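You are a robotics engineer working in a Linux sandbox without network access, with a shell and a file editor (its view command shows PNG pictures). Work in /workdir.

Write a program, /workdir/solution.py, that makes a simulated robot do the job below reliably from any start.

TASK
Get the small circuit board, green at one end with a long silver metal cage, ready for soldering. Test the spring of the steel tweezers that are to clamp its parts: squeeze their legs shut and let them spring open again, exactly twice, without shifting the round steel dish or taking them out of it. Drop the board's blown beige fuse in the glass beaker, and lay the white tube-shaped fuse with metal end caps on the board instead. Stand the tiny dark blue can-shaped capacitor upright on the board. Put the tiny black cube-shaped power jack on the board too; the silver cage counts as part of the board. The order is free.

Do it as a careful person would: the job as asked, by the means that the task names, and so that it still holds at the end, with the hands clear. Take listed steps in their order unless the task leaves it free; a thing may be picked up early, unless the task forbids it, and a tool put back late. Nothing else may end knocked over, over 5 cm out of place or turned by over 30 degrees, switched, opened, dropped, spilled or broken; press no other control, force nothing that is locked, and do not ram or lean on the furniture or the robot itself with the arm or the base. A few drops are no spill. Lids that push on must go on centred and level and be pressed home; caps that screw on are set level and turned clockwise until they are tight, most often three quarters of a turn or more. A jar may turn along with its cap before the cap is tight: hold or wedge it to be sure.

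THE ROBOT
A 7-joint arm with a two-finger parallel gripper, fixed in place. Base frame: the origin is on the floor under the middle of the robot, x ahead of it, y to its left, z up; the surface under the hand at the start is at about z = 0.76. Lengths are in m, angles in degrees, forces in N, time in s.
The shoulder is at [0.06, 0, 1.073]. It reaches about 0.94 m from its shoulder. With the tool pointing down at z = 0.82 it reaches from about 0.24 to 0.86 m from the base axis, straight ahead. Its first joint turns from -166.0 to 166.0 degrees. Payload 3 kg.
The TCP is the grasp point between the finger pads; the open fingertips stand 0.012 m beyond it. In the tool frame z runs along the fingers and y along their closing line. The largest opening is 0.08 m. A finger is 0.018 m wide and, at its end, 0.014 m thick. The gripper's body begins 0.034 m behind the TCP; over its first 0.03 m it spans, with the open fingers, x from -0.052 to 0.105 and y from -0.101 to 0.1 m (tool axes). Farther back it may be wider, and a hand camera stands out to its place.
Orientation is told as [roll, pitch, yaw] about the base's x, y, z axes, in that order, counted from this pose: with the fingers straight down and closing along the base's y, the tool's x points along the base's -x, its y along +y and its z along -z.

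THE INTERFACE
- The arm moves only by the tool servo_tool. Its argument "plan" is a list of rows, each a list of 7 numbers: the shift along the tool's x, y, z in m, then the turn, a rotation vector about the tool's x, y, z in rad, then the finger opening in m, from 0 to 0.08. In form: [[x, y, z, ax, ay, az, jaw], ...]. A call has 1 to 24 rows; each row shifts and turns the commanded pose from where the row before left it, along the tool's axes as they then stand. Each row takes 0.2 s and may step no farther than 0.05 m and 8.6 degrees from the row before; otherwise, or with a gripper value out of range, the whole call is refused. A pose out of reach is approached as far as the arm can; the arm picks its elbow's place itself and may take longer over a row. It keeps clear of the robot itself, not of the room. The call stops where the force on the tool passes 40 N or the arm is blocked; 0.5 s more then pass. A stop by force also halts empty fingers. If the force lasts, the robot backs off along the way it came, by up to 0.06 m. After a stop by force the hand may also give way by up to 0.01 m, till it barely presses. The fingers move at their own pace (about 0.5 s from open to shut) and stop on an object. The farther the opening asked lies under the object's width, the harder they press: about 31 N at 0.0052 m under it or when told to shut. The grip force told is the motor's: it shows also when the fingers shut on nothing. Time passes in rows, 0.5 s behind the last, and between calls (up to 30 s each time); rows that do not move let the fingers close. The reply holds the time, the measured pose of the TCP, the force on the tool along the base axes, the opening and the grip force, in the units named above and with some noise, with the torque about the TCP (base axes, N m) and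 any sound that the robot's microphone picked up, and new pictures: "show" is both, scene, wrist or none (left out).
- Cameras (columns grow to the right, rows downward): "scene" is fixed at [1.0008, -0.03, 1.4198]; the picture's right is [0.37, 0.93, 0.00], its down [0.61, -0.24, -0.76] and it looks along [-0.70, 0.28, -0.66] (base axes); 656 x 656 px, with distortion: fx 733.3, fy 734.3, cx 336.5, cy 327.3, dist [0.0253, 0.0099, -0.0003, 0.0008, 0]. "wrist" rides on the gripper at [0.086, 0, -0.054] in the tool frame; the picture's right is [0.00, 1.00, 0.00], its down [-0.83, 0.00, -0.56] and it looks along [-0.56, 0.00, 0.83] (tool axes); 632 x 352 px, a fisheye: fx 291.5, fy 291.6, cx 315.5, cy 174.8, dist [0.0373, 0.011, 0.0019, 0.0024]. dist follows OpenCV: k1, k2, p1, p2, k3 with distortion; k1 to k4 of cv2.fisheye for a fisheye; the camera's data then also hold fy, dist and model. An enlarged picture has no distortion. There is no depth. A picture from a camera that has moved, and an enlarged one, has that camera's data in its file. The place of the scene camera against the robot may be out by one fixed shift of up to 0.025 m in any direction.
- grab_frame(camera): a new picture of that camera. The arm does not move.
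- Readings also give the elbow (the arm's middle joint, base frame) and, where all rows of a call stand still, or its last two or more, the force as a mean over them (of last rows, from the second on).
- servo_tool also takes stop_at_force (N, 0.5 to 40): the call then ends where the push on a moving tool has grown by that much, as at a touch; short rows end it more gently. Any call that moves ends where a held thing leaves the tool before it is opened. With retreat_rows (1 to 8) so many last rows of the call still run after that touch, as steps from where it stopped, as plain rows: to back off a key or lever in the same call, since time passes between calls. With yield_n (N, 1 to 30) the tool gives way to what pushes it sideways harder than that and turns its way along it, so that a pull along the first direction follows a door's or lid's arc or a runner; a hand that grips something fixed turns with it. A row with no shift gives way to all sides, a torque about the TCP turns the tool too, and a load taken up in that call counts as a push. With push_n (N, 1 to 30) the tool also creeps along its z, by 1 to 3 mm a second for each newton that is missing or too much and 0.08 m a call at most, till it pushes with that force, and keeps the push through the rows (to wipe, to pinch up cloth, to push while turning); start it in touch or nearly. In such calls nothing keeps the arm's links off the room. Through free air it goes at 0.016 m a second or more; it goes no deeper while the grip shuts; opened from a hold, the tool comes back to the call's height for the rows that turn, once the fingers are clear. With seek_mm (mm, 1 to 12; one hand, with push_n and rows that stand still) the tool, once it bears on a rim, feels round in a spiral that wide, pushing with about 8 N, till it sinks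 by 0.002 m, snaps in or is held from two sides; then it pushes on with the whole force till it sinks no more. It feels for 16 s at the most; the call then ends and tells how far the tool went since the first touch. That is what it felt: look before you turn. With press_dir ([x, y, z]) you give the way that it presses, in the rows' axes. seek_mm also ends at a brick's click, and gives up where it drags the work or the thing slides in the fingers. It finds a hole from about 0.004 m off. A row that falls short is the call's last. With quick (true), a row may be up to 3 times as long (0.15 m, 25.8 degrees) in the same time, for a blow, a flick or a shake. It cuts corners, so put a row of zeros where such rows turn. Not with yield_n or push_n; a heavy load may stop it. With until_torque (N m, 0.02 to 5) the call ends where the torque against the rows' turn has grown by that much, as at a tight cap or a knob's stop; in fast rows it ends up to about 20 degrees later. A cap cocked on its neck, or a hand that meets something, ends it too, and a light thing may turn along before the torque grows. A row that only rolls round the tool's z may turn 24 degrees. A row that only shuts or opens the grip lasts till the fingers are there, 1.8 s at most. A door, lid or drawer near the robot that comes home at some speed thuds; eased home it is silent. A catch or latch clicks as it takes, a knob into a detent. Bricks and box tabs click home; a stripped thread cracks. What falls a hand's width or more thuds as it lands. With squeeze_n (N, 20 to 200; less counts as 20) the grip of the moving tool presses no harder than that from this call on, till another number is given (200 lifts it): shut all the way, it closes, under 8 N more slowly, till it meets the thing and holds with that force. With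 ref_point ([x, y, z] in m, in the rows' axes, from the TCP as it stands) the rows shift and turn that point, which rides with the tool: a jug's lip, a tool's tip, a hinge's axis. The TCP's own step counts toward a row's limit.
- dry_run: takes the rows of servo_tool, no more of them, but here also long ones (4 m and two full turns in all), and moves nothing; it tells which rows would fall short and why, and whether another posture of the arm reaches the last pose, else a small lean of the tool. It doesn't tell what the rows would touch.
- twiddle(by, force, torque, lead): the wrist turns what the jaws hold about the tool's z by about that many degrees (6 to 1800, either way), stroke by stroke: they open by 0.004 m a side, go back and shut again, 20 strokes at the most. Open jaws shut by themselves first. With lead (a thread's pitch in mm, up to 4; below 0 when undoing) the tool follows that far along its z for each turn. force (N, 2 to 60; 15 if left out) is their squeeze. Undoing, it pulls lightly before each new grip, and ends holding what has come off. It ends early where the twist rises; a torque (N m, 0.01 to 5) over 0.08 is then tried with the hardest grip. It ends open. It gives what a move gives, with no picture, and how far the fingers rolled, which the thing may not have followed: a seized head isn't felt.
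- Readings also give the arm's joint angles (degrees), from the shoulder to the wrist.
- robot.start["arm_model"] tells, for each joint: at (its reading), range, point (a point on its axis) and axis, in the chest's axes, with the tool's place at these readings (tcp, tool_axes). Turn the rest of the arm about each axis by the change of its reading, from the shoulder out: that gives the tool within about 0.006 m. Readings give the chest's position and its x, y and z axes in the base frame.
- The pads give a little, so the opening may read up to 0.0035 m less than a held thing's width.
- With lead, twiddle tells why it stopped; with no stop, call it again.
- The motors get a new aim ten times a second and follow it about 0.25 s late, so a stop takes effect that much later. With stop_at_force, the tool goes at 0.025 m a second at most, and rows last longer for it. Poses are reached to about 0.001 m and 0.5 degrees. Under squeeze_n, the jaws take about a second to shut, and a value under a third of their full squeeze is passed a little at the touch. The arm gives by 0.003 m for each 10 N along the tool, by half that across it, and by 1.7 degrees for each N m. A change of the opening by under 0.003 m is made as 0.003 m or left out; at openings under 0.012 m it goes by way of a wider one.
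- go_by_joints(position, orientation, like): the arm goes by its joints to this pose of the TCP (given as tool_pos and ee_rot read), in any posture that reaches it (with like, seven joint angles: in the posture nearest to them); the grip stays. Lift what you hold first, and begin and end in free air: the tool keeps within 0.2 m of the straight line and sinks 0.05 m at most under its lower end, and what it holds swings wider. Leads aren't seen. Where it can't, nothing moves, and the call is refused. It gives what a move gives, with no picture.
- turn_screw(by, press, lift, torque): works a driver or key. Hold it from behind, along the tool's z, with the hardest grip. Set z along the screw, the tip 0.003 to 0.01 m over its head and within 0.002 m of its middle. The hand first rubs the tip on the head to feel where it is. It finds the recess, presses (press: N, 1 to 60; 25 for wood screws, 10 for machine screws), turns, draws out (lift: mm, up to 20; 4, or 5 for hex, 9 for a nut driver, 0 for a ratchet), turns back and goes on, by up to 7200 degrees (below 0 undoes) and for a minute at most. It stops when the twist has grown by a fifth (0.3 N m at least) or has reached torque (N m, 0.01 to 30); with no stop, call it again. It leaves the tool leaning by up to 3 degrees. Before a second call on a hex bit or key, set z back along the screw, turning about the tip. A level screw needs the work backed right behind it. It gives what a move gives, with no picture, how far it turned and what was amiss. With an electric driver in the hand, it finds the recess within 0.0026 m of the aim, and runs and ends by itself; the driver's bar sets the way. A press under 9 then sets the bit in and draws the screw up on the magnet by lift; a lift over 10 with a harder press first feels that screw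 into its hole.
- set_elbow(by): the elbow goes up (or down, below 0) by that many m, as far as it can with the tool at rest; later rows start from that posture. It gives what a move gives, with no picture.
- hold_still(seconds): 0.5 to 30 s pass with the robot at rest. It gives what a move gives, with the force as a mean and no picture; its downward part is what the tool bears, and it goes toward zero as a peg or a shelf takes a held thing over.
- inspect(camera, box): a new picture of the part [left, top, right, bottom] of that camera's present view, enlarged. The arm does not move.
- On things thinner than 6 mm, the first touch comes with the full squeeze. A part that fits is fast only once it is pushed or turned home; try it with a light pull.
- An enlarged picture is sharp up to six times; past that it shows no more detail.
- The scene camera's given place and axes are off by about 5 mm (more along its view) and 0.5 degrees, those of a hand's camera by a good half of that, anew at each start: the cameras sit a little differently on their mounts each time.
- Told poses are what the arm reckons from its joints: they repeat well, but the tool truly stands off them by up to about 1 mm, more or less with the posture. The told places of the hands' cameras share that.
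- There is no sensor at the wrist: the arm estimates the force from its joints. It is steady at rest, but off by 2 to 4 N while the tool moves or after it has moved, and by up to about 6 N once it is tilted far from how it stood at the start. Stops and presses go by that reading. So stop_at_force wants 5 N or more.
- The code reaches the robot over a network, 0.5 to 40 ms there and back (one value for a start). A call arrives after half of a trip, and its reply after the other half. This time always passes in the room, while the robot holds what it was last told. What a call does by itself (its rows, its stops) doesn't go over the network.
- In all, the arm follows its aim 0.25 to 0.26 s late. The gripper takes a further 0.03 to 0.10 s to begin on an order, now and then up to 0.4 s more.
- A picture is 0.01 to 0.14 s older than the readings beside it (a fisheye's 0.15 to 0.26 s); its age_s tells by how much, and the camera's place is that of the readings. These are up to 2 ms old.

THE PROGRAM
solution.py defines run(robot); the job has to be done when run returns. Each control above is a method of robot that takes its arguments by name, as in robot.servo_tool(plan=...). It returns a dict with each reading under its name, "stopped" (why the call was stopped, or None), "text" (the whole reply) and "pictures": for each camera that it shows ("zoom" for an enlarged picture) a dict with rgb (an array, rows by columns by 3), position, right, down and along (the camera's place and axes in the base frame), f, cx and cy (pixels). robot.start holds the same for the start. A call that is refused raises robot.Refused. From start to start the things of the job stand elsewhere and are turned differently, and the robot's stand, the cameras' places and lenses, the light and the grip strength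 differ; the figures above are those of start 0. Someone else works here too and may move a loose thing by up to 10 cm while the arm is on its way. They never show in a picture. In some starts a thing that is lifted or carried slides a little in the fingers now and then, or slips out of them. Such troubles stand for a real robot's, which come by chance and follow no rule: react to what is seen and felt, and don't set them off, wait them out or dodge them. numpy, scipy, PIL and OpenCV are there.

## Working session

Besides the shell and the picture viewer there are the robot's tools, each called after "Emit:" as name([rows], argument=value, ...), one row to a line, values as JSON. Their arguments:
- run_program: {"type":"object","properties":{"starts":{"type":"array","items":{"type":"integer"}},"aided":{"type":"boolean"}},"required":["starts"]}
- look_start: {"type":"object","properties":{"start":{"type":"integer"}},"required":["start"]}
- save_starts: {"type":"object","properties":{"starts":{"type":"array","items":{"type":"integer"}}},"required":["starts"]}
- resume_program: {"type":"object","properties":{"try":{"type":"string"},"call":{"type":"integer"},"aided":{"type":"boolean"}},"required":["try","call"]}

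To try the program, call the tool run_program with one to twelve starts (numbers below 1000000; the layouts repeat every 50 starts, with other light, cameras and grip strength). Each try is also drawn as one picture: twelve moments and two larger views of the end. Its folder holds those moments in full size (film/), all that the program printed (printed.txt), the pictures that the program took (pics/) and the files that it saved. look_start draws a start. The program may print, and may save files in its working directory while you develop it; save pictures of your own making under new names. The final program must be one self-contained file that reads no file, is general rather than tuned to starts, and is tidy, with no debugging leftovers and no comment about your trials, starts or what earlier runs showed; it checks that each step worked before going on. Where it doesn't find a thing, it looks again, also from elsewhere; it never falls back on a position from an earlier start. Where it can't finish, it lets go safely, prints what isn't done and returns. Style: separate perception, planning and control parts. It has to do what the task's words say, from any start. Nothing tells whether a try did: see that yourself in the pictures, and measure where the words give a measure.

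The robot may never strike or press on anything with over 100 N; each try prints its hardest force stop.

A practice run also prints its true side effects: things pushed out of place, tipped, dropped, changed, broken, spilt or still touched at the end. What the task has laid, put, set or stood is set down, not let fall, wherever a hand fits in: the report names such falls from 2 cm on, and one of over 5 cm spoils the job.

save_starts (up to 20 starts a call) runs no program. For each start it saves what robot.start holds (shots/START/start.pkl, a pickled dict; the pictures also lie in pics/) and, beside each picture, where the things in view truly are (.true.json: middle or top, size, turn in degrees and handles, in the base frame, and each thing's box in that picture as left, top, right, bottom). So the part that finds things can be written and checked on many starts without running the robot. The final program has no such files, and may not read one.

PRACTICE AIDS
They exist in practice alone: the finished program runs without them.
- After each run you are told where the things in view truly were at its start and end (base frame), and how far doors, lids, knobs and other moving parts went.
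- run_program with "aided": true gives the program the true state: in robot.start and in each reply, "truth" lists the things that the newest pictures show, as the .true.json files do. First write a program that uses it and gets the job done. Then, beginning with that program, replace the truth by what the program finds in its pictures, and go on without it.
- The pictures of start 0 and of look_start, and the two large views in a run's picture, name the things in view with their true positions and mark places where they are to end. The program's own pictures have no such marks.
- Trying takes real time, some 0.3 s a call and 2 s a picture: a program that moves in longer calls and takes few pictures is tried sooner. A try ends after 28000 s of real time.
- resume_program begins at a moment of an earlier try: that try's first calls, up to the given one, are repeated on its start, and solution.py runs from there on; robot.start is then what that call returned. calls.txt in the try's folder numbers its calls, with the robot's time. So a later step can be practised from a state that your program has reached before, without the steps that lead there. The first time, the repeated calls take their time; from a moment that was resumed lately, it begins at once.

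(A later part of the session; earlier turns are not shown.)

```bash
cd /workdir; cat src/p0_head.py; cat src/p1_perception.py | head -420
```

```text
"""Get the card slot board ready for soldering.

Parts of this file: geometry, perception, planning, control, and the job itself.
Lengths are in m, angles in degrees, forces in N.
"""
from contextlib import suppress
from dataclasses import dataclass, replace
from heapq import heappop, heappush
from itertools import islice, product

import cv2
import numpy as np
from scipy import ndimage
from scipy.optimize import least_squares
from scipy.sparse.csgraph import connected_components
from scipy.spatial import cKDTree
from scipy.spatial.transform import Rotation

BENCH_Z = 0.76
SHOULDER = np.array([0.06, 0.0, 1.073])
CAMERA_AT = np.array([0.086, 0.0, -0.054])
MAX_OPENING = 0.08


# ----------------------------------------------------------------------------------------------
# Geometry
# ----------------------------------------------------------------------------------------------

def wrap(angle, period=360.0):
    return (angle + period / 2) % period - period / 2


def heading(angle):
    """The level unit vector that points along this angle."""
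    return np.array([np.cos(np.radians(angle)), np.sin(np.radians(angle)), 0.0])


def azimuth(vector):
    return float(np.degrees(np.arctan2(vector[1], vector[0])))


def turn_z(angle):
    return np.column_stack([heading(angle), heading(angle + 90), [0.0, 0.0, 1.0]])


def up(height):
    return np.array([0.0, 0.0, height])


def at_height(point, z):
    return np.array([point[0], point[1], z])


def gap_xy(a, b):
    return np.linalg.norm(np.asarray(a)[..., :2] - np.asarray(b)[..., :2], axis=-1)


@dataclass(frozen=True)
class Pose:
    """A pose of the TCP whose closing line is level.

    The camera looks along yaw; a positive lean points the fingers that way too.
    """
    pos: np.ndarray
    yaw: float
    lean: float = 0.0

    @property
    def axes(self):
        tilt = Rotation.from_euler("y", -self.lean, degrees=True).as_matrix()
        return turn_z(self.yaw) @ tilt @ np.diag([-1.0, 1.0, -1.0])

    def shifted(self, by):
        return replace(self, pos=self.pos + by)

    def raised_to(self, z):
        return replace(self, pos=at_height(self.pos, z))

    def steps_to(self, goal, step, turn=7.0):
        """The poses on the straight way to goal, without this one."""
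        swing = np.hypot(goal.yaw - self.yaw, goal.lean - self.lean)
        count = int(np.ceil(max(np.linalg.norm(goal.pos - self.pos) / step, swing / turn, 1e-6)))
        return [Pose(self.pos + t * (goal.pos - self.pos), self.yaw + t * (goal.yaw - self.yaw),
                     self.lean + t * (goal.lean - self.lean))
                for t in np.arange(1, count + 1) / count]


class View:
    """A picture of the hand's camera, with the lens and the place it was taken from."""

    def __init__(self, picture, mount=np.zeros(6)):
        self.picture = picture
        self.rgb = np.ascontiguousarray(picture["rgb"], dtype=np.uint8)
        told = np.array([picture["right"], picture["down"], picture["along"]], float)
        self.axes = Rotation.from_rotvec(mount[3:]).as_matrix().T @ told
        self.pos = np.asarray(picture["position"], float) + mount[:3] @ told
        self.focal = np.array([picture["f"], picture.get("fy", picture["f"])], float)
        self.centre = np.array([picture["cx"], picture["cy"]], float)
        self.fisheye = picture["dist"][:4] if picture.get("model") == "fisheye" else None
        self.size = np.array(self.rgb.shape[1::-1])

    def remounted(self, mount):
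        return View(self.picture, mount)

    def project(self, points):
        return self.project_local((np.asarray(points) - self.pos) @ self.axes.T)

    def project_local(self, local):
        flat = local[..., :2] / np.maximum(local[..., 2:], 1e-3)
        if self.fisheye is not None:
            radius = np.maximum(np.linalg.norm(flat, axis=-1, keepdims=True), 1e-9)
            flat = flat * self._bend(np.arctan(radius)) / radius
        return flat * self.focal + self.centre

    def _bend(self, angle):
        return angle * np.polyval([*self.fisheye[::-1], 1.0], angle ** 2)

    def rays(self, pixels):
        flat = (np.asarray(pixels, float) - self.centre) / self.focal
        if self.fisheye is not None:
            radius = np.maximum(np.linalg.norm(flat, axis=-1, keepdims=True), 1e-9)
            angles = np.linspace(0.0, 1.45, 600)
            flat = flat * np.tan(np.interp(radius, self._bend(angles), angles)) / radius
        return np.concatenate([flat, np.ones_like(flat[..., :1])], axis=-1) @ self.axes

    def on_plane(self, pixels, z):
        rays = self.rays(pixels)
        return self.pos + rays * ((z - self.pos[2]) / np.minimum(rays[..., 2], -1e-3))[..., None]

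    def contains(self, pixels, border=2):
        return np.all((pixels >= border) & (pixels <= self.size - 1 - border), axis=-1)

    def pixel_size(self, point):
        return float((np.asarray(point) - self.pos) @ self.axes[2] / self.focal[0])


# ----------------------------------------------------------------------------------------------
# Perception: what the things look like
# ----------------------------------------------------------------------------------------------

@dataclass(frozen=True)
class Edge:
    """Points along an edge of a thing, in its own frame, with their level normals.

    A signed edge is brighter on the side of its normals. An edge with a bulge is the outline of
    a lying cylinder of that radius, which looks wider at a slant. An edge that does not show on
    every ground has a low weight.
    """
    points: np.ndarray
    normals: np.ndarray
    signed: bool = True
    bulge: float = 0.0
    weight: float = 1.0


def line(start, end, z=0.0, pitch=1.5, **kind):
    """A straight edge, given in mm. Its normal points to the right of its way."""
    start, way = np.array([*start, z], float), np.array([*np.subtract(end, start), 0.0])
    count = max(1, round(np.linalg.norm(way) / pitch))
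    normal = np.array([way[1], -way[0], 0.0]) / np.linalg.norm(way)
    points = start + way * (np.arange(count)[:, None] + 0.5) / count
    return Edge(points / 1000, np.tile(normal, (count, 1)), **kind)


def circle(radius, z=0.0, count=24, middle=(0, 0), dark_inside=True, **kind):
    spokes = np.array([heading(angle) for angle in np.arange(count) * 360 / count])
    return Edge((spokes * radius + [*middle, z]) / 1000, spokes if dark_inside else -spokes, **kind)


def joined(*edges):
    return replace(edges[0], points=np.vstack([edge.points for edge in edges]),
                   normals=np.vstack([edge.normals for edge in edges]))


def dark_patch(left, bottom, right, top, **kind):
    corners = [(left, bottom), (right, bottom), (right, top), (left, top)]
    return joined(*(line(corners[i - 1], corners[i], **kind) for i in range(4)))


class Shape:
    """The edges by which a thing is known. Their frame lies `height` above the thing's foot.

    The shape looks the same after a turn by `period`; 0 stands for a round one. `rim` is the outline
    of its top. It is searched for in steps of `cell`, and a fit counts from the score `sure` on.
    Each of its `tests` rates the colours of a fit from 0 to 1.
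    """

    def __init__(self, height, period, edges, rim=None, sure=0.5, tests=(), cell=0.0005):
        self.height, self.period, self.rim = height, period, rim
        self.sure, self.tests, self.cell = sure, tests, cell
        self.weights = np.array([edge.weight for edge in edges]) / sum(edge.weight for edge in edges)
        counts = [len(edge.points) for edge in edges]
        self.points = np.vstack([edge.points for edge in edges])
        self.normals = np.vstack([edge.normals for edge in edges])
        self.signed = np.repeat([edge.signed for edge in edges], counts)
        self.bulge = np.repeat([edge.bulge for edge in edges], counts)
        self.edge_of = np.repeat(np.arange(len(edges)), counts)
        self.radius = float(np.linalg.norm(self.points[:, :2], axis=1).max())

    def rate(self, support):
        """One figure from 0 to 1 that is high only where every edge has support."""
        means = np.bincount(self.edge_of, support) / np.bincount(self.edge_of)
        return float(np.prod((means + 0.1) ** self.weights) - 0.1)


@dataclass(frozen=True)
class Sighting:
    shape: Shape
    pos: np.ndarray
    yaw: float = 0.0
    score: float = 0.0
    calm: float = 1.0

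    @property
    def foot_z(self):
        return self.pos[2] - self.shape.height

    @property
    def certainty(self):
        """1 or more for a fit that counts."""
        return self.score / self.shape.sure

    @property
    def rim(self):
        return self.pos + self.shape.rim.points @ turn_z(self.yaw).T

    def point(self, x, y=0.0, z=0.0):
        return self.pos + turn_z(self.yaw) @ [x, y, z]

    def outline(self, view):
        """The shape's points and normals in the base frame, as that view sees them."""
        turn = turn_z(self.yaw)
        points, normals = self.pos + self.shape.points @ turn.T, self.shape.normals @ turn.T
        rays = points - view.pos
        slant = np.sum(rays * normals, axis=1) / rays[:, 2]
        return points + normals * (self.shape.bulge * (np.hypot(1, slant) - 1))[:, None], normals


def sample(image, pixels):
    pixels = np.asarray(pixels, np.float32)
    flat = pixels.reshape(len(pixels), -1, 2)
    values = cv2.remap(image, flat[..., 0], flat[..., 1], cv2.INTER_LINEAR, borderMode=cv2.BORDER_REPLICATE)
    return values.reshape(pixels.shape[:-1] + image.shape[2:])


def saturate(contrast, knee=0.012):
    return contrast ** 2 / (contrast ** 2 + knee ** 2)


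def colours_along(edge, sighting, view):
    pixels = view.project(sighting.pos + edge.points @ turn_z(sighting.yaw).T)
    return sample(view.rgb, pixels[:, None])[:, 0].astype(float)


def tone(edges, sighting, view):
    """How bright the thing is along these lines, and how much redder than blue, as logarithms."""
    colour = np.log(np.median(np.vstack([colours_along(edge, sighting, view) for edge in edges]), axis=0) + 2)
    return np.array([colour.mean(), colour[0] - colour[2]])


def plain_along(edges):
    """The test that the colour does not change along each of these lines."""
    def test(sighting, view):
        rows = [colours_along(edge, sighting, view).mean(axis=1) for edge in edges]
        unrest = np.mean([row.std() / (row.mean() + 40) for row in rows])
        return 1 - 0.7 * saturate(unrest ** 2, 0.07 ** 2)
    return test


def has_blue_sleeve(sighting, view):
    """The test that the side toward the camera is darker and bluer than the top."""
    facing = replace(sighting, yaw=azimuth(view.pos - sighting.pos))
    top = tone([circle(2.0, count=12)], facing, view)
    side = tone([line((4.3, -2), (4.3, 2), z=z) for z in range(-13, -2, 2)], facing, view)
    darker, bluer = np.maximum(top - side, 0)
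    return 1 - 0.8 * (1 - saturate(darker, 0.07) * saturate(bluer, 0.06))


def is_dark(blue):
    """The test that the middle is much darker than the ground, and is blue or is not."""
    def test(sighting, view):
        middle, ground = (tone([circle(radius)], sighting, view) for radius in (3.5, 14))
        darkness = np.interp(ground[0] - middle[0], (0.1, 0.6), (0, 1))
        blueness = np.interp(ground[1] / 2 - middle[1], (0.18, 0.4), (0, 1))
        return darkness * (blueness if blue else 1 - blueness)
    return test


def facing_leads(sighting, views):
    """The sighting of a lying capacitor, turned so that its x points to the end with the thin leads."""
    def streaks(end):
        rows = np.log([[colours_along(line((x, -5), (x, 5), pitch=0.25), end, view).mean(axis=1) + 15
                        for x in np.linspace(10, 12.4, 5)] for view in views])
        ridges = rows - ndimage.median_filter(rows, (1, 1, 11), mode="nearest")
        unevenness = np.sqrt(ridges.var(axis=1).mean(axis=1))
        return np.median(abs(ridges.mean(axis=1)).max(axis=1) / (unevenness + 0.007))
    return max(sighting, replace(sighting, yaw=sighting.yaw + 180), key=streaks)


FUSE_LENGTH, FUSE_WIDTH = 0.032, 0.00635
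FUSE_BODY = [line((-8, y), (8, y), z=2.4, pitch=0.7) for y in (-1.3, 0, 1.3)]
FUSE_FLANKS = [line((-8, y), (8, y)) for y in (-5, 5)]

BOARD = Shape(0.006, 360, [
    joined(dark_patch(-47.3, 7.2, -42.3, 11.3, pitch=2), dark_patch(-44.4, -15.6, -39.4, -11.5, pitch=2)),
    joined(line((-15.8, 13.8), (-27.9, 13.4), pitch=3), line((-27.9, 12.0), (-15.8, 12.4), pitch=3),
           line((-9.8, -10.3), (-21.8, -10.7), pitch=3), line((-21.8, -12.1), (-9.8, -11.7), pitch=3)),
    joined(line((-55.7, 10.0), (-52.7, -17.0), pitch=4), line((-51.0, -17.0), (-53.9, 10.0), pitch=4)),
    joined(line((3.7, 15.0), (7.5, -13.0), pitch=4), line((9.0, -13.0), (5.2, 15.0), pitch=4)),
    line((7.0, -13.6), (-50.5, -17.2), pitch=4),
], rim=dark_patch(-61, -23, 15, 15, pitch=3), cell=0.001)
CAGE_GREY = [line((-38, 8), (0, 9)), line((-36, -14), (4, -11.5))]
FUSE = Shape(FUSE_WIDTH / 2, 180, [
    joined(*(line((x, -r), (end, -r), pitch=2, signed=False, bulge=0.003)
             for x, end, r in ((-16, -10, 3.1), (-10, 10, 2.7), (10, 16, 3.1)))),
    joined(*(line((x, r), (end, r), pitch=2, signed=False, bulge=0.003)
             for x, end, r in ((16, 10, 3.1), (10, -10, 2.7), (-10, -16, 3.1)))),
    joined(*(line((x, -2), (x, 2), z=2.9, pitch=1, signed=False) for x in (-10, 10))),
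    joined(*(line((x, -2), (x, 2), z=2.9, pitch=1, signed=False) for x in (-16, 16))),
], rim=dark_patch(-16, -3.2, 16, 3.2, z=3.2), sure=0.59, tests=[plain_along(FUSE_BODY)])
JACK = Shape(0.011, 180, [dark_patch(-5.4, -6.9, 5.4, 6.9), circle(1.0, z=-0.6, count=8, dark_inside=False)],
             rim=dark_patch(-5.6, -7.1, 5.6, 7.1), sure=0.68,
             tests=[plain_along([dark_patch(-4.1, -5.2, 4.1, 5.2)]), is_dark(blue=False)])
JACK_ON_SIDE, JACK_ON_END = (
    Shape(height, period, [dark_patch(-5.4, -half, 5.4, half)], rim=dark_patch(-7.1, -7.1, 7.1, 7.1), sure=0.77,
          tests=[plain_along([dark_patch(-4.1, -4.1, 4.1, 4.1), line((-4, -4), (4, 4), pitch=0.7)]), is_dark(blue=False)])
    for height, period, half in ((0.011, 180, 6.9), (0.014, 90, 5.4)))
CAPACITOR = Shape(0.016, 0, [circle(4.9, z=-0.6, weight=0.25), circle(3.8, dark_inside=False)],
                  rim=circle(5, z=5), sure=0.6, tests=[has_blue_sleeve])
CAPACITOR_LYING = Shape(0.005, 180, [
    *(line((-7 * side, -4.9 * side), (7 * side, -4.9 * side), signed=False, bulge=0.0049) for side in (1, -1)),
    joined(*(line((x, -2), (x, 2), z=4.6, pitch=1, signed=False) for x in (-8, 8))),
], rim=dark_patch(-8, -5, 13, 5, z=5), sure=0.66,
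    tests=[plain_along([line((-5, y), (5, y), z=4, pitch=0.5) for y in (-3, -1, 1, 3)]), is_dark(blue=True)])
BEAKER = Shape(0.055, 0, [circle(25.5, count=48), circle(24.1, count=48, dark_inside=False)],
               rim=circle(26, count=48), sure=0.6)
FINGERTIPS_OPENING = 0.03
FINGERTIPS = Shape(0.0, 360, [
    joined(line((-5, 21), (-5, 16), pitch=0.7), line((-5, -16), (-5, -21), pitch=0.7)),
    joined(line((-4.5, 15.2), (-1.5, 15.1), pitch=0.5), line((-1.5, -15.1), (-4.5, -15.2), pitch=0.5)),
])
DISH = Shape(0.042, 0, [circle(74.0, count=90, signed=False)], rim=circle(75, count=120), cell=0.0013)
# The frame of the tweezers lies where their legs meet when shut, with x toward their tips.
TWEEZERS = Shape(0.006, 360, [
    joined(line((-50, 1.2), (46, 1.2), pitch=4, signed=False), line((-50, -0.7), (46, 0.65), pitch=4, signed=False)),
    joined(line((-50, -2.4), (46, -9.35), pitch=4, signed=False), line((-50, -3.6), (46, -10.0), pitch=4, signed=False)),
], rim=line((-66, 0), (47, 0)), cell=0.0003)


# ----------------------------------------------------------------------------------------------
# Perception: finding shapes in pictures
# ----------------------------------------------------------------------------------------------

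class Grid:
    """Square cells on a level plane; columns run along x and rows along y."""

    def __init__(self, low, high, cell):
        self.low, self.cell = np.asarray(low, float)[:2], cell
        self.shape = tuple(np.ceil((np.asarray(high)[:2] - self.low) / cell).astype(int)[::-1])

    def place(self, rows, columns, z):
        x, y = self.low[0] + columns * self.cell, self.low[1] + rows * self.cell
        return np.stack(np.broadcast_arrays(x, y, z), axis=-1)

    def rectify(self, view, z):
        """The picture as it would lie on the plane at z, and which cells it covers."""
        places = self.place(*np.indices(self.shape), z)
        blur = max(0.4 * self.cell / abs(view.pixel_size(places.mean(axis=(0, 1)))), 0.3)
        pixels = view.project(places)
        return sample(cv2.GaussianBlur(view.rgb.astype(np.float32), (0, 0), blur), pixels), view.contains(pixels, 3)


def edge_maps(image, covered, directions=16):
    """For each direction, how clearly the picture brightens that way at or beside each cell."""
    smooth = cv2.GaussianBlur(image, (0, 0), 0.8)
    level = cv2.GaussianBlur(image, (0, 0), 2.0) + 15
    slope_x = cv2.Sobel(smooth, -1, 1, 0, scale=1 / 8) / level
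    slope_y = cv2.Sobel(smooth, -1, 0, 1, scale=1 / 8) / level
    channel = np.argmax(slope_x ** 2 + slope_y ** 2, axis=2)[..., None]
    slope_x, slope_y = (np.take_along_axis(s, channel, 2)[..., 0] for s in (slope_x, slope_y))
    steepness = np.hypot(slope_x, slope_y) + 1e-6
    crest = saturate(cv2.morphologyEx(steepness, cv2.MORPH_TOPHAT, np.ones((7, 7))), 0.02) * covered
    crest *= cv2.Canny(np.int16(1e4 * slope_x), np.int16(1e4 * slope_y), 1, 1, L2gradient=True) > 0
    maps = []
    for angle in np.arange(directions) * 360 / directions:
        way = heading(angle).astype(np.float32)
        along = np.maximum((slope_x * way[0] + slope_y * way[1]) / steepness, 0)
        beside = cv2.dilate(crest * np.square(np.square(along)), np.ones((2, 2)))
        maps.append(np.maximum(beside, 0.6 * cv2.dilate(beside, np.ones((3, 3)))))
    return np.array(maps)


def calm_around(edges, inner, outer):
    """For each cell, how free of edges the ring between these two radii is, from 0 to 1."""
    distance = np.hypot(*np.mgrid[-int(outer):int(outer) + 1, -int(outer):int(outer) + 1])
    ring = ((distance >= inner) & (distance <= outer)).astype(np.float32)
    return np.exp(-2 * cv2.filter2D(np.square(edges.max(axis=0)), -1, ring / ring.sum()))


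def propose(shape, view, foot_z, near, within, about_yaw):
    """The places where the shape's edges match the picture best, roughly; at any yaw unless one is given."""
    count = 50 if within > 0.03 else 24 if within > 0.012 else 8
    z = foot_z + shape.height
    low, high = near - within, near + within
    cell = max(view.pixel_size(near), shape.cell)
    margin = int((shape.radius + 0.01) / cell) + 1
    grid = Grid(low - margin * cell, high + margin * cell, cell)
    maps = {}
    for level in np.unique(shape.points[:, 2]):
        signed = edge_maps(*grid.rectify(view, z + level))
        maps[level] = (np.maximum(signed, np.roll(signed, len(signed) // 2, axis=0)), signed)
    rows, columns = (size - 2 * margin for size in grid.shape)
    best, best_yaw = np.zeros((2, rows, columns), np.float32)
    turns = int(np.radians(shape.period) * shape.radius / (2.5 * cell)) + 1
    yaws = np.arange(turns) * shape.period / turns
    if about_yaw is not None and shape.period:
        yaws = about_yaw + yaws[abs(wrap(yaws, shape.period)) < 10]
    for yaw in yaws:
        offsets = (shape.points + 0.1 * shape.bulge[:, None] * shape.normals) @ turn_z(yaw).T
        offsets = np.ceil(offsets[:, :2] / cell).astype(int) + margin
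        ways = np.round((np.degrees(np.arctan2(*shape.normals.T[1::-1])) + yaw) / 22.5).astype(int) % 16
        total = np.ones((rows, columns), np.float32)
        for edge in np.unique(shape.edge_of):
            members = np.flatnonzero(shape.edge_of == edge)
            support = np.zeros((rows, columns), np.float32)
            for i in members:
                column, row = offsets[i]
                support += maps[shape.points[i, 2]][int(shape.signed[i])][
                    ways[i], row:row + rows, column:column + columns]
            total *= (support / len(members) + 0.1) ** np.float32(shape.weights[edge])
        best_yaw[total > best] = yaw
        best = np.maximum(best, total)
    best -= 0.1
    calm = calm_around(maps[0.0][1], (shape.radius + 0.003) / cell, margin)[margin:-margin, margin:-margin]
    merit = best * calm if within > 0.03 else best
    peaks = np.argwhere((merit == ndimage.maximum_filter(merit, 5)) & (best > 0.15))
    peaks = sorted(map(tuple, peaks), key=lambda peak: -merit[peak])[:count]
    return [Sighting(shape, grid.place(*np.add(peak, margin), z), float(best_yaw[peak]), calm=float(calm[peak]))
            for peak in peaks]


def trace_edges(sighting, view, reach):
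    """Looks across each point of the outline for the nearest clear edge.

    Gives the outline's normals, the edges' offsets along them and how clear the edges are.
    """
    points, normals = sighting.outline(view)
    step = max(view.pixel_size(sighting.pos), 0.00025) / 2
    across = np.arange(-int(reach / step) - 8, int(reach / step) + 9) * step
    tangents = np.cross(normals, up(1))
    probes = (points[:, None, None] + across[:, None, None] * normals[:, None, None]
              + np.array([-2, 0, 2])[:, None] * step * tangents[:, None, None])
    strips = sample(view.rgb.astype(np.float32), view.project(probes))
    profile = strips.mean(axis=2)
    level = ndimage.gaussian_filter1d(profile, 5, axis=1) + 15
    slope = 2 * ndimage.gaussian_filter1d(profile, 1.6, axis=1, order=1) / level
    slope = np.take_along_axis(slope, np.argmax(abs(slope), axis=2)[..., None], 2)[..., 0]
    slope = np.where(sighting.shape.signed[:, None], np.maximum(slope, 0), abs(slope))
    sideways = abs(ndimage.gaussian_filter1d(strips[:, :, 2] - strips[:, :, 0], 1.6, axis=1) / level).max(axis=2)
    crest = ndimage.white_tophat(slope, (1, 15)) * slope / np.hypot(slope, sideways + 1e-9)
    is_peak = (slope >= np.roll(slope, 1, axis=1)) & (slope > np.roll(slope, -1, axis=1)) & (abs(across) <= reach)
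    merit = is_peak * saturate(crest, 0.05) * np.exp(-(across / reach) ** 2)
    index, every = np.clip(merit.argmax(axis=1), 1, len(across) - 2), np.arange(len(points))
    before, peak, after = (slope[every, index + k] for k in (-1, 0, 1))
    between = np.clip((after - before) / (2 * (2 * peak - before - after) + 1e-9), -0.5, 0.5)
    clarity = saturate(crest[every, index]) * is_peak[every, index] * view.contains(view.project(points), 4)
    return normals, across[index] + step * between, clarity


def refine(sighting, view):
    """Fits the outline to the edges in the view, and rates the fit."""
    radius = sighting.shape.radius
    for reach in (0.002, 0.0012, 0.0008):
        normals, offsets, clarity = trace_edges(sighting, view, reach)
        levers = np.cross(sighting.shape.points, sighting.shape.normals)[:, 2] / radius
        effect, change = np.column_stack([normals[:, :2], levers]), np.zeros(3)
        for _ in range(5):
            weighted = effect.T * clarity / (1 + ((offsets - effect @ change) / (reach / 3)) ** 2)
            change = np.linalg.solve(weighted @ effect + 0.1 * np.eye(3), weighted @ offsets)
        sighting = replace(sighting, pos=sighting.pos + at_height(change, 0.0),
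                           yaw=sighting.yaw + np.degrees(change[2] / radius))
    slack = 0.0003 + 0.5 * view.pixel_size(sighting.pos) + 0.004 * radius
    _, offsets, clarity = trace_edges(sighting, view, 2 * slack)
    score = sighting.shape.rate(clarity * np.exp(-(offsets / slack) ** 4))
    return replace(sighting, score=score * np.prod([test(sighting, view) for test in sighting.shape.tests]))


def locate(shape, view, near, within=0.02, foot_z=BENCH_Z, about_yaw=None):
    """The fits of the shape around a point, the best one first."""
    fits = [refine(rough, view) for rough in propose(shape, view, foot_z, near, within, about_yaw)]
    return sorted(fits, key=lambda fit: -fit.score)


def locate_anywhere(shape, view):
    corners = view.on_plane((view.size - 1) * [[0, 0], [0, 1], [1, 0], [1, 1]], BENCH_Z + shape.height)
    low, high = corners.min(axis=0), corners.max(axis=0)
    return locate(shape, view, (low + high) / 2, min(np.max(high - low) / 2, 0.3))


def follow(sighting, view, within=0.008):
    """The thing as a new view shows it, if it is still about where it was."""
    shape = sighting.shape
    fits = [refine(sighting, view), *locate(shape, view, sighting.pos, within, sighting.foot_z, sighting.yaw)]
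    fit = max(fits, key=lambda fit: fit.score)
    return replace(fit, yaw=sighting.yaw + (wrap(fit.yaw - sighting.yaw, shape.period) if shape.period else 0.0))


def confirm(sighting, views):
    """Follows a sighting through several views; only a thing at the supposed height passes."""
    fits = [follow(sighting, view) for view in views]
    middle = np.median([fit.pos for fit in fits], axis=0)
    weights = np.array([fit.score * (gap_xy(fit.pos, middle) < 0.002 + 0.02 * fit.shape.radius) for fit in fits])
    if weights.max() <= 0:
        return replace(sighting, score=0.0)
    return replace(sighting, pos=np.average([fit.pos for fit in fits], axis=0, weights=weights ** 4),
                   yaw=np.average([fit.yaw for fit in fits], weights=weights ** 4),
                   score=float(np.sort(weights)[-3:].mean()))


def calibrate(board, views, finger_views):
    """How the camera truly sits on the hand, from views of the board and of the fingertips.

    Each view of the fingertips comes with their true place. Gives None if the views do not agree.
    """
    units = np.array([0.001] * 3 + [0.002] * 3)
    mount = np.zeros(6)
    for with_fingers in (False, False, True):
        board_marks, finger_marks = [], []
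        for view in (view.remounted(mount) for view in views):
            fit = follow(board, view, 0.02)
            if fit.score > 0.45:
                board_marks.append((view, view.project(fit.outline(view)[0][::8])))
        if len(board_marks) < 3:
            return None
        for tips, view in finger_views if with_fingers else ():
            view = view.remounted(mount)
            fit = follow(tips, view, 0.012)
            if fit.score > 0.6:
                finger_marks += [(view, view.project(fit.pos), tips.pos)] * 5

        def errors(x):
            trial, placed = x[:6] * units, replace(board, pos=board.pos + x[6:9] / 1000, yaw=board.yaw + x[9])
            misses = [view.remounted(trial).on_plane(pixels, placed.pos[2]) - placed.outline(view)[0][::8]
                      for view, pixels in board_marks]
            misses += [view.remounted(trial).on_plane(pixel, pos[2]) - pos for view, pixel, pos in finger_marks]
            return np.r_[1000 * np.vstack(misses)[:, :2].ravel(), 0.1 * x[:6], x[8]]

        solution = least_squares(errors, np.r_[mount / units, np.zeros(4)], loss="cauchy")
        mount = solution.x[:6] * units
    return mount if np.median(abs(solution.fun)) < 0.7 else None


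# ----------------------------------------------------------------------------------------------
# Perception: what stands in the way
```

```bash
cd /workdir; sed -n 420,500p src/p1_perception.py; cat src/p2_planning.py
```

```text
# Perception: what stands in the way
# ----------------------------------------------------------------------------------------------

def relief(views, middle, half_width, cell, top_z):
    """Points on the things that stand on the bench, from views taken side by side at one height.

    Rectified onto a level plane, such views differ by a shift that tells a point's height.
    """
    grid = Grid(middle - half_width, middle + half_width, cell)
    eye, plane_z = views[0].pos, middle[2]

    def window(image):
        return cv2.blur(image, (9, 9))

    layers = []
    for view in views:
        image, covered = grid.rectify(view, plane_z)
        grey = cv2.GaussianBlur(np.log(image.mean(axis=2) + 15), (0, 0), 0.8)
        detail = (grey - cv2.GaussianBlur(grey, (0, 0), 3.0)) * cv2.erode(covered.astype(np.uint8), np.ones((7, 7)))
        layers.append((grey, detail))
    grey, detail = layers[0]
    rows, columns = np.nonzero(cv2.Canny(*(np.int16(1000 * cv2.Sobel(grey, -1, *way)) for way in ((1, 0), (0, 1))),
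                                         100, 200, L2gradient=True))
    if not len(rows):
        return np.empty((0, 3))
    power = window(detail ** 2)[rows, columns]
    baselines = [(view.pos - eye)[:2] / cell for view in views[1:]]
    scales = np.arange(0, (eye[2] - plane_z) / (eye[2] - top_z), 0.5 / np.linalg.norm(baselines, axis=1).max())
    match = np.ones((len(scales), len(rows)), np.float32)
    for i, scale in enumerate(scales):
        for baseline, (_, other) in zip(baselines, layers[1:]):
            shift = np.column_stack([np.eye(2), baseline * (scale - 1)])
            other = cv2.warpAffine(other, shift, grid.shape[::-1])
            alike = 2 * window(detail * other)[rows, columns] / (power + window(other ** 2)[rows, columns] + 1e-4)
            match[i] = np.minimum(match[i], alike)
    best = match.argmax(axis=0)
    rival = np.where(abs(np.arange(len(scales))[:, None] - best) > 8, match, -1).max(axis=0)
    sure = (match.max(axis=0) > 0.7) & (match.max(axis=0) > rival + 0.15) & (best > 0) & (best < len(scales) - 1)
    points = eye + (grid.place(rows, columns, plane_z) - eye)[sure] / scales[best[sure], None]
    points = points[points[:, 2] > BENCH_Z + 4 * cell + 0.002]
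    return points[cKDTree(points).query_ball_point(points, 7 * cell, return_length=True) >= 5]


def thinned(points, cell):
    """The highest point over each cell of the bench."""
    points = points[np.argsort(-points[:, 2])]
    return points[np.unique(np.floor(points[:, :2] / cell), axis=0, return_index=True)[1]]


def without_strays(points):
    """Leaves out the few points that hang in the air on their own, which are mismatches."""
    if not len(points):
        return points
    tree = cKDTree(points)
    groups = connected_components(tree.sparse_distance_matrix(tree, 0.012), directed=False)[1]
    return points[(np.bincount(groups)[groups] >= 6) | (points[:, 2] < BENCH_Z + 0.03)]


def hidden_behind(points, eye):
    """Points that fill the unseen space behind the tall faces, since plain sides give no points."""
    tall = thinned(points[points[:, 2] > BENCH_Z + 0.07], 0.008)
    filling = [np.empty((0, 3))]
    for point in tall:
        face = tall[gap_xy(tall, point) < 0.05, :2]
        if len(face) > 5:
            inward = at_height(np.linalg.eigh(np.cov(face.T))[1][:, 0], 0.0)
            inward *= np.sign(inward @ (point - eye))
            filling.append(point + np.arange(0.01, 0.13, 0.01)[:, None] * inward)
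    return thinned(np.vstack(filling), 0.008)


def obstacles_around(target, close_ups, frames):
    """The tops of the things near a point: fine from the close-ups, wide from the whole frames."""
    fine = relief(close_ups, at_height(target, BENCH_Z + 0.02), 0.13, 0.0005, BENCH_Z + 0.16)
    wide = relief(frames, at_height(target, BENCH_Z + 0.09), 0.3, 0.0011, BENCH_Z + 0.28)
    wide = wide[wide[:, 2] > BENCH_Z + np.where(gap_xy(wide, target) < 0.06, 0.03, 0.01)]
    tops = without_strays(thinned(np.vstack([fine, wide]), 0.003))
    return np.vstack([tops, hidden_behind(tops, frames[0].pos)])


# ----------------------------------------------------------------------------------------------
# Planning: the things of the job and what is known of them
# ----------------------------------------------------------------------------------------------

@dataclass(frozen=True)
class Grip:
    """A way to hold a thing: the closing line's angle in its frame, and its width along that line.

    Jaws that close up to `slack` degrees off that line turn the thing into it. They close `offset`
    from its middle, along its x, with their tips `tip_lift` above its foot or higher by up to `play`.
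    A grip that stands a lying thing up takes it at the first of its `righting` leans, and sets it
    down at the second.
    """
    angle: float
    width: float
    slack: float
    tip_lift: float
    cost: float = 0.0
    offset: float = 0.0
    play: float = 0.003
    righting: tuple = None


JACK_GRIPS = [Grip(0, 0.011, 30, 0.003), Grip(90, 0.014, 25, 0.003, cost=0.2)]
GRIPS = {
    FUSE: [Grip(0, FUSE_LENGTH, 8, 0.001, cost=3.0),
           *(Grip(90, FUSE_WIDTH, 45, 0.001, cost=abs(offset) * 250, offset=offset, play=0.002)
             for offset in (-0.013, -0.007, 0.0, 0.007, 0.013))],
    JACK: JACK_GRIPS,
    JACK_ON_SIDE: JACK_GRIPS,
    JACK_ON_END: [Grip(angle, 0.0125, 30, 0.004) for angle in (0, 90)],
    CAPACITOR: [Grip(0, 0.01, 180, 0.006)],
    CAPACITOR_LYING: [Grip(270, 0.01, 25, 0.001, offset=0.007, play=0.002, righting=(32, -54)),
                      Grip(90, 0.01, 25, 0.001, cost=1.0, offset=0.007, play=0.002, righting=(-48, 36)),
                      Grip(90, 0.01, 25, 0.001, cost=6.0, play=0.002)],
}


@dataclass(frozen=True)
class Thing:
    """A thing of the job. It has the first of its shapes, or another once it has fallen over.

    A part belongs at `spot` along the board. The two fuses are told apart by their `warmth`,
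    which is the range of how much redder they are than the cage.
    """
    name: str
    shapes: tuple
    spot: float = 0.0
    warmth: tuple = None


THE_BOARD = Thing("board", (BOARD,))
THE_DISH = Thing("dish", (DISH,))
THE_TWEEZERS = Thing("tweezers", (TWEEZERS,))
THE_BEAKER = Thing("beaker", (BEAKER,))
OLD_FUSE = Thing("beige fuse", (FUSE,), warmth=(0.04, 0.6))
NEW_FUSE = Thing("white fuse", (FUSE,), -0.022, warmth=(-0.35, 0.04))
THE_JACK = Thing("power jack", (JACK, JACK_ON_SIDE, JACK_ON_END), -0.047)
THE_CAPACITOR = Thing("capacitor", (CAPACITOR, CAPACITOR_LYING), 0.002)
PARTS = (OLD_FUSE, NEW_FUSE, THE_JACK, THE_CAPACITOR)

CAGE_Z = BENCH_Z + BOARD.height
DISH_FLOOR_Z = BENCH_Z + 0.015
BEAKER_FLOOR_Z = BENCH_Z + 0.009


def home_of(part):
    return THE_BEAKER if part is OLD_FUSE else THE_BOARD


class Bench:
    """Where the job's things are known or supposed to be, and points on the tops of all other things.

    `handled` are the parts that the hand has been at, and `bumps` the poses that it made for when it
    met something unseen.
    """

    def __init__(self):
        self.seen = {}
        self.supposed = {}
        self.handled = set()
        self.bumps = []
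        self.clutter = np.empty((0, 3))

    def shapes_of(self, thing):
        return thing.shapes if thing in self.handled else thing.shapes[:1]

    def covers(self, thing, points, margin=0.0):
        """Which of the points lie over the thing."""
        if thing not in self.seen:
            return np.zeros(np.shape(points)[:-1], bool)
        sighting = self.seen[thing]
        local, rim = (points - sighting.pos) @ turn_z(sighting.yaw), sighting.shape.rim
        return ((local[..., None, :] - rim.points) * rim.normals).sum(axis=-1).max(axis=-1) < margin

    def doubt(self, thing):
        if thing in self.seen:
            self.supposed[thing] = self.seen.pop(thing).pos

    def note(self, thing, sighting, clutter):
        self.seen[thing] = sighting
        outdated = (gap_xy(self.clutter, sighting.pos) < 0.06) & (self.clutter[:, 2] < BENCH_Z + 0.03)
        self.clutter = thinned(np.vstack([self.clutter[~outdated], clutter]), 0.003)
        for known in self.seen:
            if known is not THE_TWEEZERS:
                own = self.covers(known, self.clutter, 0.008) & (self.clutter[:, 2] < self.seen[known].pos[2] + 0.02)
                self.clutter = self.clutter[~own]

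    def forget_clutter(self, point):
        self.clutter = self.clutter[gap_xy(self.clutter, point) > 0.15]

    def support_z(self, point):
        """The height of what a part at this point rests on."""
        if self.covers(THE_BEAKER, point):
            return BEAKER_FLOOR_Z
        if self.covers(THE_DISH, point):
            return DISH_FLOOR_Z
        return CAGE_Z if self.covers(THE_BOARD, point) else BENCH_Z

    def bump_cost(self, pose):
        """The cost of putting the fingers, or the whole hand, where they met something before."""
        cost = 0.0
        for bump in self.bumps:
            if gap_xy(bump.pos, pose.pos) < 0.015:
                cost += 4 * max(1 - (wrap(bump.yaw - pose.yaw, 180) / 60) ** 2, 0) * (gap_xy(bump.pos, pose.pos) < 0.01)
                cost += 10 * (abs(wrap(bump.yaw - pose.yaw)) < 18 and abs(bump.lean - pose.lean) < 7)
        return cost

    def obstacles(self, *but):
        return np.vstack([self.clutter] + [self.seen[thing].rim for thing in self.seen if thing not in but])


# ----------------------------------------------------------------------------------------------
# Planning: where the hand can go
# ----------------------------------------------------------------------------------------------

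UPPER_ARM, FOREARM = 0.327, 0.393
TIP_LENGTH, FINGER_HALF_BREADTH = 0.012, 0.009
TURN_RANGE = (-100, 190)
LEANS = (0, 10, 20, 26, 32, -10, -20, -30, -40)
SAFE_Z = 0.97
TURNING_RADIUS = 0.68

# The hand as boxes in the tool frame: low corner, high corner, and the room wanted around it.
HAND = [((-0.022, -0.102, -0.055), (0.022, 0.102, -0.034), 0.016),
        ((-0.031, -0.102, -0.10), (0.031, 0.102, -0.055), 0.016),
        ((-0.052, -0.017, -0.077), (-0.028, 0.017, -0.04), 0.016),
        ((0.03, -0.016, -0.075), (0.07, 0.016, -0.034), 0.012),
        ((0.07, -0.016, -0.075), (0.105, 0.016, -0.045), 0.012),
        ((-0.045, -0.045, -0.21), (0.045, 0.045, -0.10), 0.016),
        ((-0.065, -0.065, -0.35), (0.065, 0.065, -0.21), 0.016)]


def finger_boxes(opening):
    half, boxes = opening / 2, []
    for thickness, top, bottom in ((0.014, -0.007, TIP_LENGTH), (0.026, -0.034, -0.007)):
        boxes += [((-FINGER_HALF_BREADTH, side, top), (FINGER_HALF_BREADTH, side + thickness, bottom), 0.006)
                  for side in (half, -half - thickness)]
    return boxes


def tip_drop(lean):
    """How far the lowest corner of the fingertips lies under the TCP."""
    return TIP_LENGTH * np.cos(np.radians(lean)) + 0.0085 * abs(np.sin(np.radians(lean)))


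def wrist_centre(pose):
    """Where the forearm ends: behind the hand, and off its axis toward the shoulder."""
    along = pose.axes[:, 2]
    behind = pose.pos - 0.207 * along
    aside = np.cross(along, np.cross(SHOULDER - behind, along))
    return behind + 0.088 * aside / np.linalg.norm(aside)


def wrist_box(pose):
    centre = (wrist_centre(pose) - pose.pos) @ pose.axes
    return centre - 0.055, centre + 0.055, 0.016


def in_reach(pose, limit=0.71):
    return np.linalg.norm(wrist_centre(pose) - SHOULDER) < limit and gap_xy(pose.pos, SHOULDER) > 0.21


def wrist_strain(pose):
    """A cost that grows as the wrist bends back toward its stop, which it does in leaning out near the base."""
    wrist = wrist_centre(pose) - SHOULDER
    stretch = np.linalg.norm(wrist)
    at_wrist = np.arccos(min((stretch ** 2 + FOREARM ** 2 - UPPER_ARM ** 2) / (2 * FOREARM * stretch), 1.0))
    forearm_pitch = np.arccos(wrist[2] / stretch) + at_wrist
    outward_lean = np.arcsin(pose.axes[:, 2] @ heading(azimuth(wrist)))
    return max(np.degrees(forearm_pitch + outward_lean) - 185, 0.0) / 2


def columns(tops, middle, radius=0.28):
    """Points that fill the space from the bench up to the tops near a place."""
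    tops = thinned(tops[gap_xy(tops, middle) < radius], 0.004)
    layers = [tops[tops[:, 2] - drop > BENCH_Z] - up(drop) for drop in np.arange(0, 0.3, 0.012)]
    return np.vstack(layers)


def crowding(pose, boxes, solid):
    """A cost that is 0 with room to spare, 9 at a touch, and more where the hand would overlap."""
    if len(solid) < 2:
        return 0.0
    local, cost = ((solid - pose.pos) @ pose.axes).astype(np.float32), 0.0
    for low, high, room in boxes:
        beyond = np.maximum(np.subtract(low, local, dtype=np.float32), np.subtract(local, high, dtype=np.float32))
        beyond = beyond[beyond.max(axis=1) < room]
        if len(beyond) > 1:
            gaps = np.linalg.norm(np.maximum(beyond, 0), axis=1) + np.minimum(beyond.max(axis=1), 0)
            cost = max(cost, (3 * max(1 - np.partition(gaps, 1)[1] / room, 0)) ** 2)
    return cost


@dataclass(frozen=True)
class Move:
    """A pose to work at, and the opening that the jaws need there."""
    pose: Pose
    opening: float
    cost: float = 0.0
    grip: Grip = None

    def backed_off(self, distance):
        return self.pose.shifted(up(0.01) - distance * self.pose.axes[:, 2])


@dataclass(frozen=True)
class Hold:
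    """A part in the hand, and the move that took it.

    With the hand at `lean`, the part is as it should be set down. Its shape, its foot's place and
    its turn are told for that lean, in the hand's level frame.
    """
    part: Thing
    grasp: Move
    lean: float
    shape: Shape
    foot: np.ndarray
    turn: float

    @classmethod
    def taken(cls, part, sighting, grasp):
        grip, pose = grasp.grip, grasp.pose
        facing = 1 if heading(sighting.yaw) @ heading(pose.yaw) > 0 else -1
        if not grip.righting:
            foot = np.array([-facing * grip.offset, 0.0, sighting.foot_z - pose.pos[2]])
            return cls(part, grasp, pose.lean, sighting.shape, foot, 90 * facing - grip.angle)
        lean, upright = grip.righting[1], part.shapes[0]
        bottom = [-facing * (grip.offset + upright.height / 2), 0.0, sighting.pos[2] - pose.pos[2]]
        foot = Rotation.from_euler("y", pose.lean - lean, degrees=True).apply(bottom)
        return cls(part, grasp, lean, upright, foot, 0.0)

    @property
    def release_opening(self):
        return self.grasp.grip.width + 0.01

    def pose_over(self, point, yaw, lean):
        """The pose that puts the part's foot at the point."""
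        return Pose(point - turn_z(yaw) @ self.foot, yaw, lean)

    def foot_at(self, pose):
        return pose.pos + turn_z(pose.yaw) @ self.foot


def best_moves(moves, bench, obstacles):
    """The moves that are in reach and have room, the cheapest first once crowding and bumps are counted in."""
    if not moves:
        return
    solid = columns(obstacles, moves[len(moves) // 2].pose.pos)
    queue = sorted((move.cost + bench.bump_cost(move.pose), False, i) for i, move in enumerate(moves))
    while queue:
        cost, is_final, i = heappop(queue)
        move = moves[i]
        if is_final:
            yield replace(move, cost=cost)
        elif in_reach(move.pose) and in_reach(move.backed_off(0.1)):
            boxes = [*HAND, *finger_boxes(move.opening), wrist_box(move.pose)]
            crowded = crowding(move.pose, boxes, solid) + crowding(move.backed_off(0.1), boxes, solid) / 2
            if crowded < 25:
                heappush(queue, (cost + crowded + wrist_strain(move.pose), True, i))


def hand_yaws(point, yaw, step):
    """The hand's yaws over a point, `step` apart and in line with yaw, each with a small cost."""
    turns = np.arange(-360, 360, step) + wrap(yaw - azimuth(point), step)
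    room = np.minimum(turns - TURN_RANGE[0], TURN_RANGE[1] - turns)
    costs = abs(turns) / 200 + np.maximum(20 - room, 0) / 20
    return list(zip(azimuth(point) + turns[room >= 0], costs[room >= 0]))


def plan_grasps(part, bench):
    sighting, moves = bench.seen[part], []
    for grip, (yaw, turn_cost) in product(GRIPS[sighting.shape], hand_yaws(sighting.pos, sighting.yaw, 5)):
        skew = abs(wrap(yaw + 90 - sighting.yaw - grip.angle, 360 if grip.righting else 180))
        if not sighting.shape.period:
            skew = 0.0
        if skew > grip.slack:
            continue
        middle = sighting.point(grip.offset)
        rim = (sighting.rim - middle) @ turn_z(yaw)
        span = 2 * abs(rim[abs(rim[:, 0]) < FINGER_HALF_BREADTH + 0.003, 1]).max()
        leans = [(grip.righting[0], 0.0)] if grip.righting else [(lean, (lean / 20) ** 2) for lean in LEANS]
        for (lean, lean_cost), (room, room_cost) in product(leans, ((0.014, 0.0), (0.009, 1.0))):
            pos = at_height(middle, sighting.foot_z + grip.tip_lift + tip_drop(lean))
            cost = grip.cost + turn_cost + lean_cost + room_cost + skew / 30 + (skew / 25) ** 2
            moves.append(Move(Pose(pos, yaw, lean), span + room, cost, grip))
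    beneath = [thing for thing in (THE_BOARD,) if bench.covers(thing, sighting.pos)]
    return best_moves(moves, bench, bench.obstacles(part, *beneath))


def plan_placings(hold, bench):
    """Ways to set the held part on the cage, near its spot and clear of the other parts.

    The fuse leaves the most room if it lies across the cage.
    """
    board, part, moves = bench.seen[THE_BOARD], hold.part, []
    obstacles = bench.obstacles(part, THE_BOARD)
    neighbours = cKDTree(obstacles[obstacles[:, 2] > CAGE_Z + 0.002, :2])
    for x, y in product(part.spot + np.arange(-16, 17) * 0.004, (-0.003, -0.01, 0.004)):
        foot = board.point(x, y)
        for yaw, turn_cost in hand_yaws(foot, board.yaw, 15) if bench.covers(THE_BOARD, foot, -0.0085) else ():
            rim = foot + hold.shape.rim.points[::2] @ turn_z(yaw + hold.turn).T
            gap = neighbours.query(rim[:, :2])[0].min()
            if gap > 0.003 and bench.covers(THE_BOARD, rim, -0.001).all():
                askew = abs(wrap(yaw + hold.turn - board.yaw - 90, 180)) * (hold.shape is FUSE)
                cost = turn_cost + askew / 30 + np.hypot(x - part.spot, 2 * y + 0.006) / 0.008
                moves.append(Move(hold.pose_over(foot, yaw, hold.lean), hold.release_opening,
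                                  cost + max(0.008 - gap, 0) * 500))
    return best_moves(moves, bench, obstacles)


def plan_layings(hold, bench):
    """Ways to lay the capacitor on an open spot beside the board, turned so that the hand can stand it up."""
    board, moves = bench.seen[THE_BOARD], []
    obstacles = bench.obstacles(hold.part)
    neighbours = cKDTree(obstacles[:, :2])
    for x, y in product(np.arange(-5, 6) * 0.02, (-0.08, -0.06, 0.055, 0.075)):
        foot = board.point(x, y, BENCH_Z - CAGE_Z)
        gap = neighbours.query(foot[:2])[0]
        for yaw, turn_cost in hand_yaws(foot, board.yaw, 15) if gap > 0.02 and bench.support_z(foot) == BENCH_Z else ():
            askew = abs(wrap(yaw + hold.turn - azimuth(-foot) - 70))
            cost = turn_cost + askew / 15 + max(0.06 - gap, 0) * 100 + np.hypot(x + 0.02, y) * 10
            moves.append(Move(hold.pose_over(foot, yaw, hold.lean), hold.release_opening, cost))
    return best_moves(moves, bench, obstacles)


def plan_drops(hold, bench):
    """Ways to hold the part just over the beaker's mouth."""
    beaker = bench.seen[THE_BEAKER]
    moves = [Move(hold.pose_over(beaker.pos, yaw, lean).raised_to(beaker.pos[2] + 0.005 + tip_drop(lean)),
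                  hold.release_opening, turn_cost + (lean / 20) ** 2)
             for (yaw, turn_cost), lean in product(hand_yaws(beaker.pos, 0.0, 15), LEANS)]
    return best_moves(moves, bench, bench.obstacles(THE_BEAKER))


def plan_squeezes(bench):
    """Ways to stand with one finger on each side of the tweezers, where their legs will meet."""
    tweezers = bench.seen[THE_TWEEZERS]
    moves = [Move(Pose(at_height(tweezers.pos, DISH_FLOOR_Z + 0.0015 + tip_drop(lean)), yaw, lean), 0.03,
                  turn_cost + (lean / 10) ** 2)
             for (yaw, turn_cost), lean in product(hand_yaws(tweezers.pos, tweezers.yaw, 180), (0, 10, -10))]
    return best_moves(moves, bench, bench.obstacles(THE_TWEEZERS, THE_DISH))


def carried_along(placed, before, after):
    """A pose or a sighting, shifted and turned as a thing was between two sightings."""
    turn = after.yaw - before.yaw
    return replace(placed, pos=after.pos + turn_z(turn) @ (placed.pos - before.pos), yaw=placed.yaw + turn)


def route(start, goal, z):
    """Waypoints from start up to z, round the base where there is room to turn, and down to goal."""
    ends = [pose.raised_to(max(z, pose.pos[2])) for pose in (start, goal)]
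    if gap_xy(start.pos, goal.pos) < 0.1 and abs(goal.yaw - start.yaw) < 20:
        return [*ends, goal]
    polar = np.array([[min(np.hypot(*pose.pos[:2]), TURNING_RADIUS), azimuth(pose.pos), pose.pos[2], pose.yaw]
                      for pose in ends])
    count = 2 + int(max(abs(polar[1, 1] - polar[0, 1]) / 15, abs(goal.yaw - start.yaw) / 60))
    arc = [Pose(radius * heading(angle) + up(height), yaw) for radius, angle, height, yaw in np.linspace(*polar, count)]
    return [ends[0], *arc, ends[1], goal]


def carrying_route(start, goal, obstacles):
    """The lowest route on which the hand and its load pass well clear of all that is known."""
    boxes = HAND + [((-0.03, -0.04, -0.034), (0.03, 0.04, 0.022), 0.012)]
    for z in np.arange(BENCH_Z + 0.1, SAFE_Z, 0.04):
        waypoints = route(start, goal, z)
        poses = [pose for a, b in zip(waypoints, waypoints[1:-1]) for pose in a.steps_to(b, 0.03, 15.0)]
        high = obstacles[obstacles[:, 2] > z - 0.06]
        if all(crowding(pose, boxes, columns(high, pose.pos)) < 3 for pose in poses):
            return waypoints
    return route(start, goal, SAFE_Z)


def rest_pose(angle):
    return Pose(0.48 * heading(angle) + up(1.13), angle)


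def camera_pose(eye, yaw):
    return Pose(eye - Pose(eye, yaw).axes @ CAMERA_AT, yaw)


def look_pose(target, height, slant=20, turn=0, limit=0.665):
    """A pose in reach from which the camera looks down on the target, at about that slant."""
    yaw = azimuth(target) + turn
    ways = sorted(product(range(8, 50, 2), np.arange(0, 0.25, 0.02)), key=lambda way: abs(way[0] - slant) + 200 * way[1])
    for slant, inward in ways:
        aside = heading(yaw) * height * np.tan(np.radians(slant)) + heading(azimuth(target)) * inward
        pose = camera_pose(at_height(target, BENCH_Z + height) - aside, yaw)
        if in_reach(pose, limit) and np.hypot(*pose.pos[:2]) > 0.32:
            break
    return pose


def scan_poses(target, turn=0):
    first = look_pose(target, 0.36, turn=turn)
    return [first.shifted(turn_z(first.yaw) @ [ahead, left, 0.0])
            for ahead, left in ((0, 0), (-0.04, 0.02), (0.02, 0.04), (0.012, -0.045))]


def survey_poses(middle, second_round):
    """Poses from which the camera sees all of the bench. The second round looks closer, from elsewhere."""
    if second_round:
        rings = ((0.42, 1.12, range(-60, 61, 24), 90), (0.62, 1.12, range(56, -57, -16), 90),
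                 (0.66, 1.12, range(-49, 50, 14), 0))
    else:
        rings = ((0.28, 1.17, (-48, -16, 16, 48), 0), (0.58, 1.17, (48, 24, 0, -24, -48), 0))
    return [camera_pose(heading(middle + angle) * radius + up(z), middle + angle + turn)
            for radius, z, angles, turn in rings for angle in angles]
```

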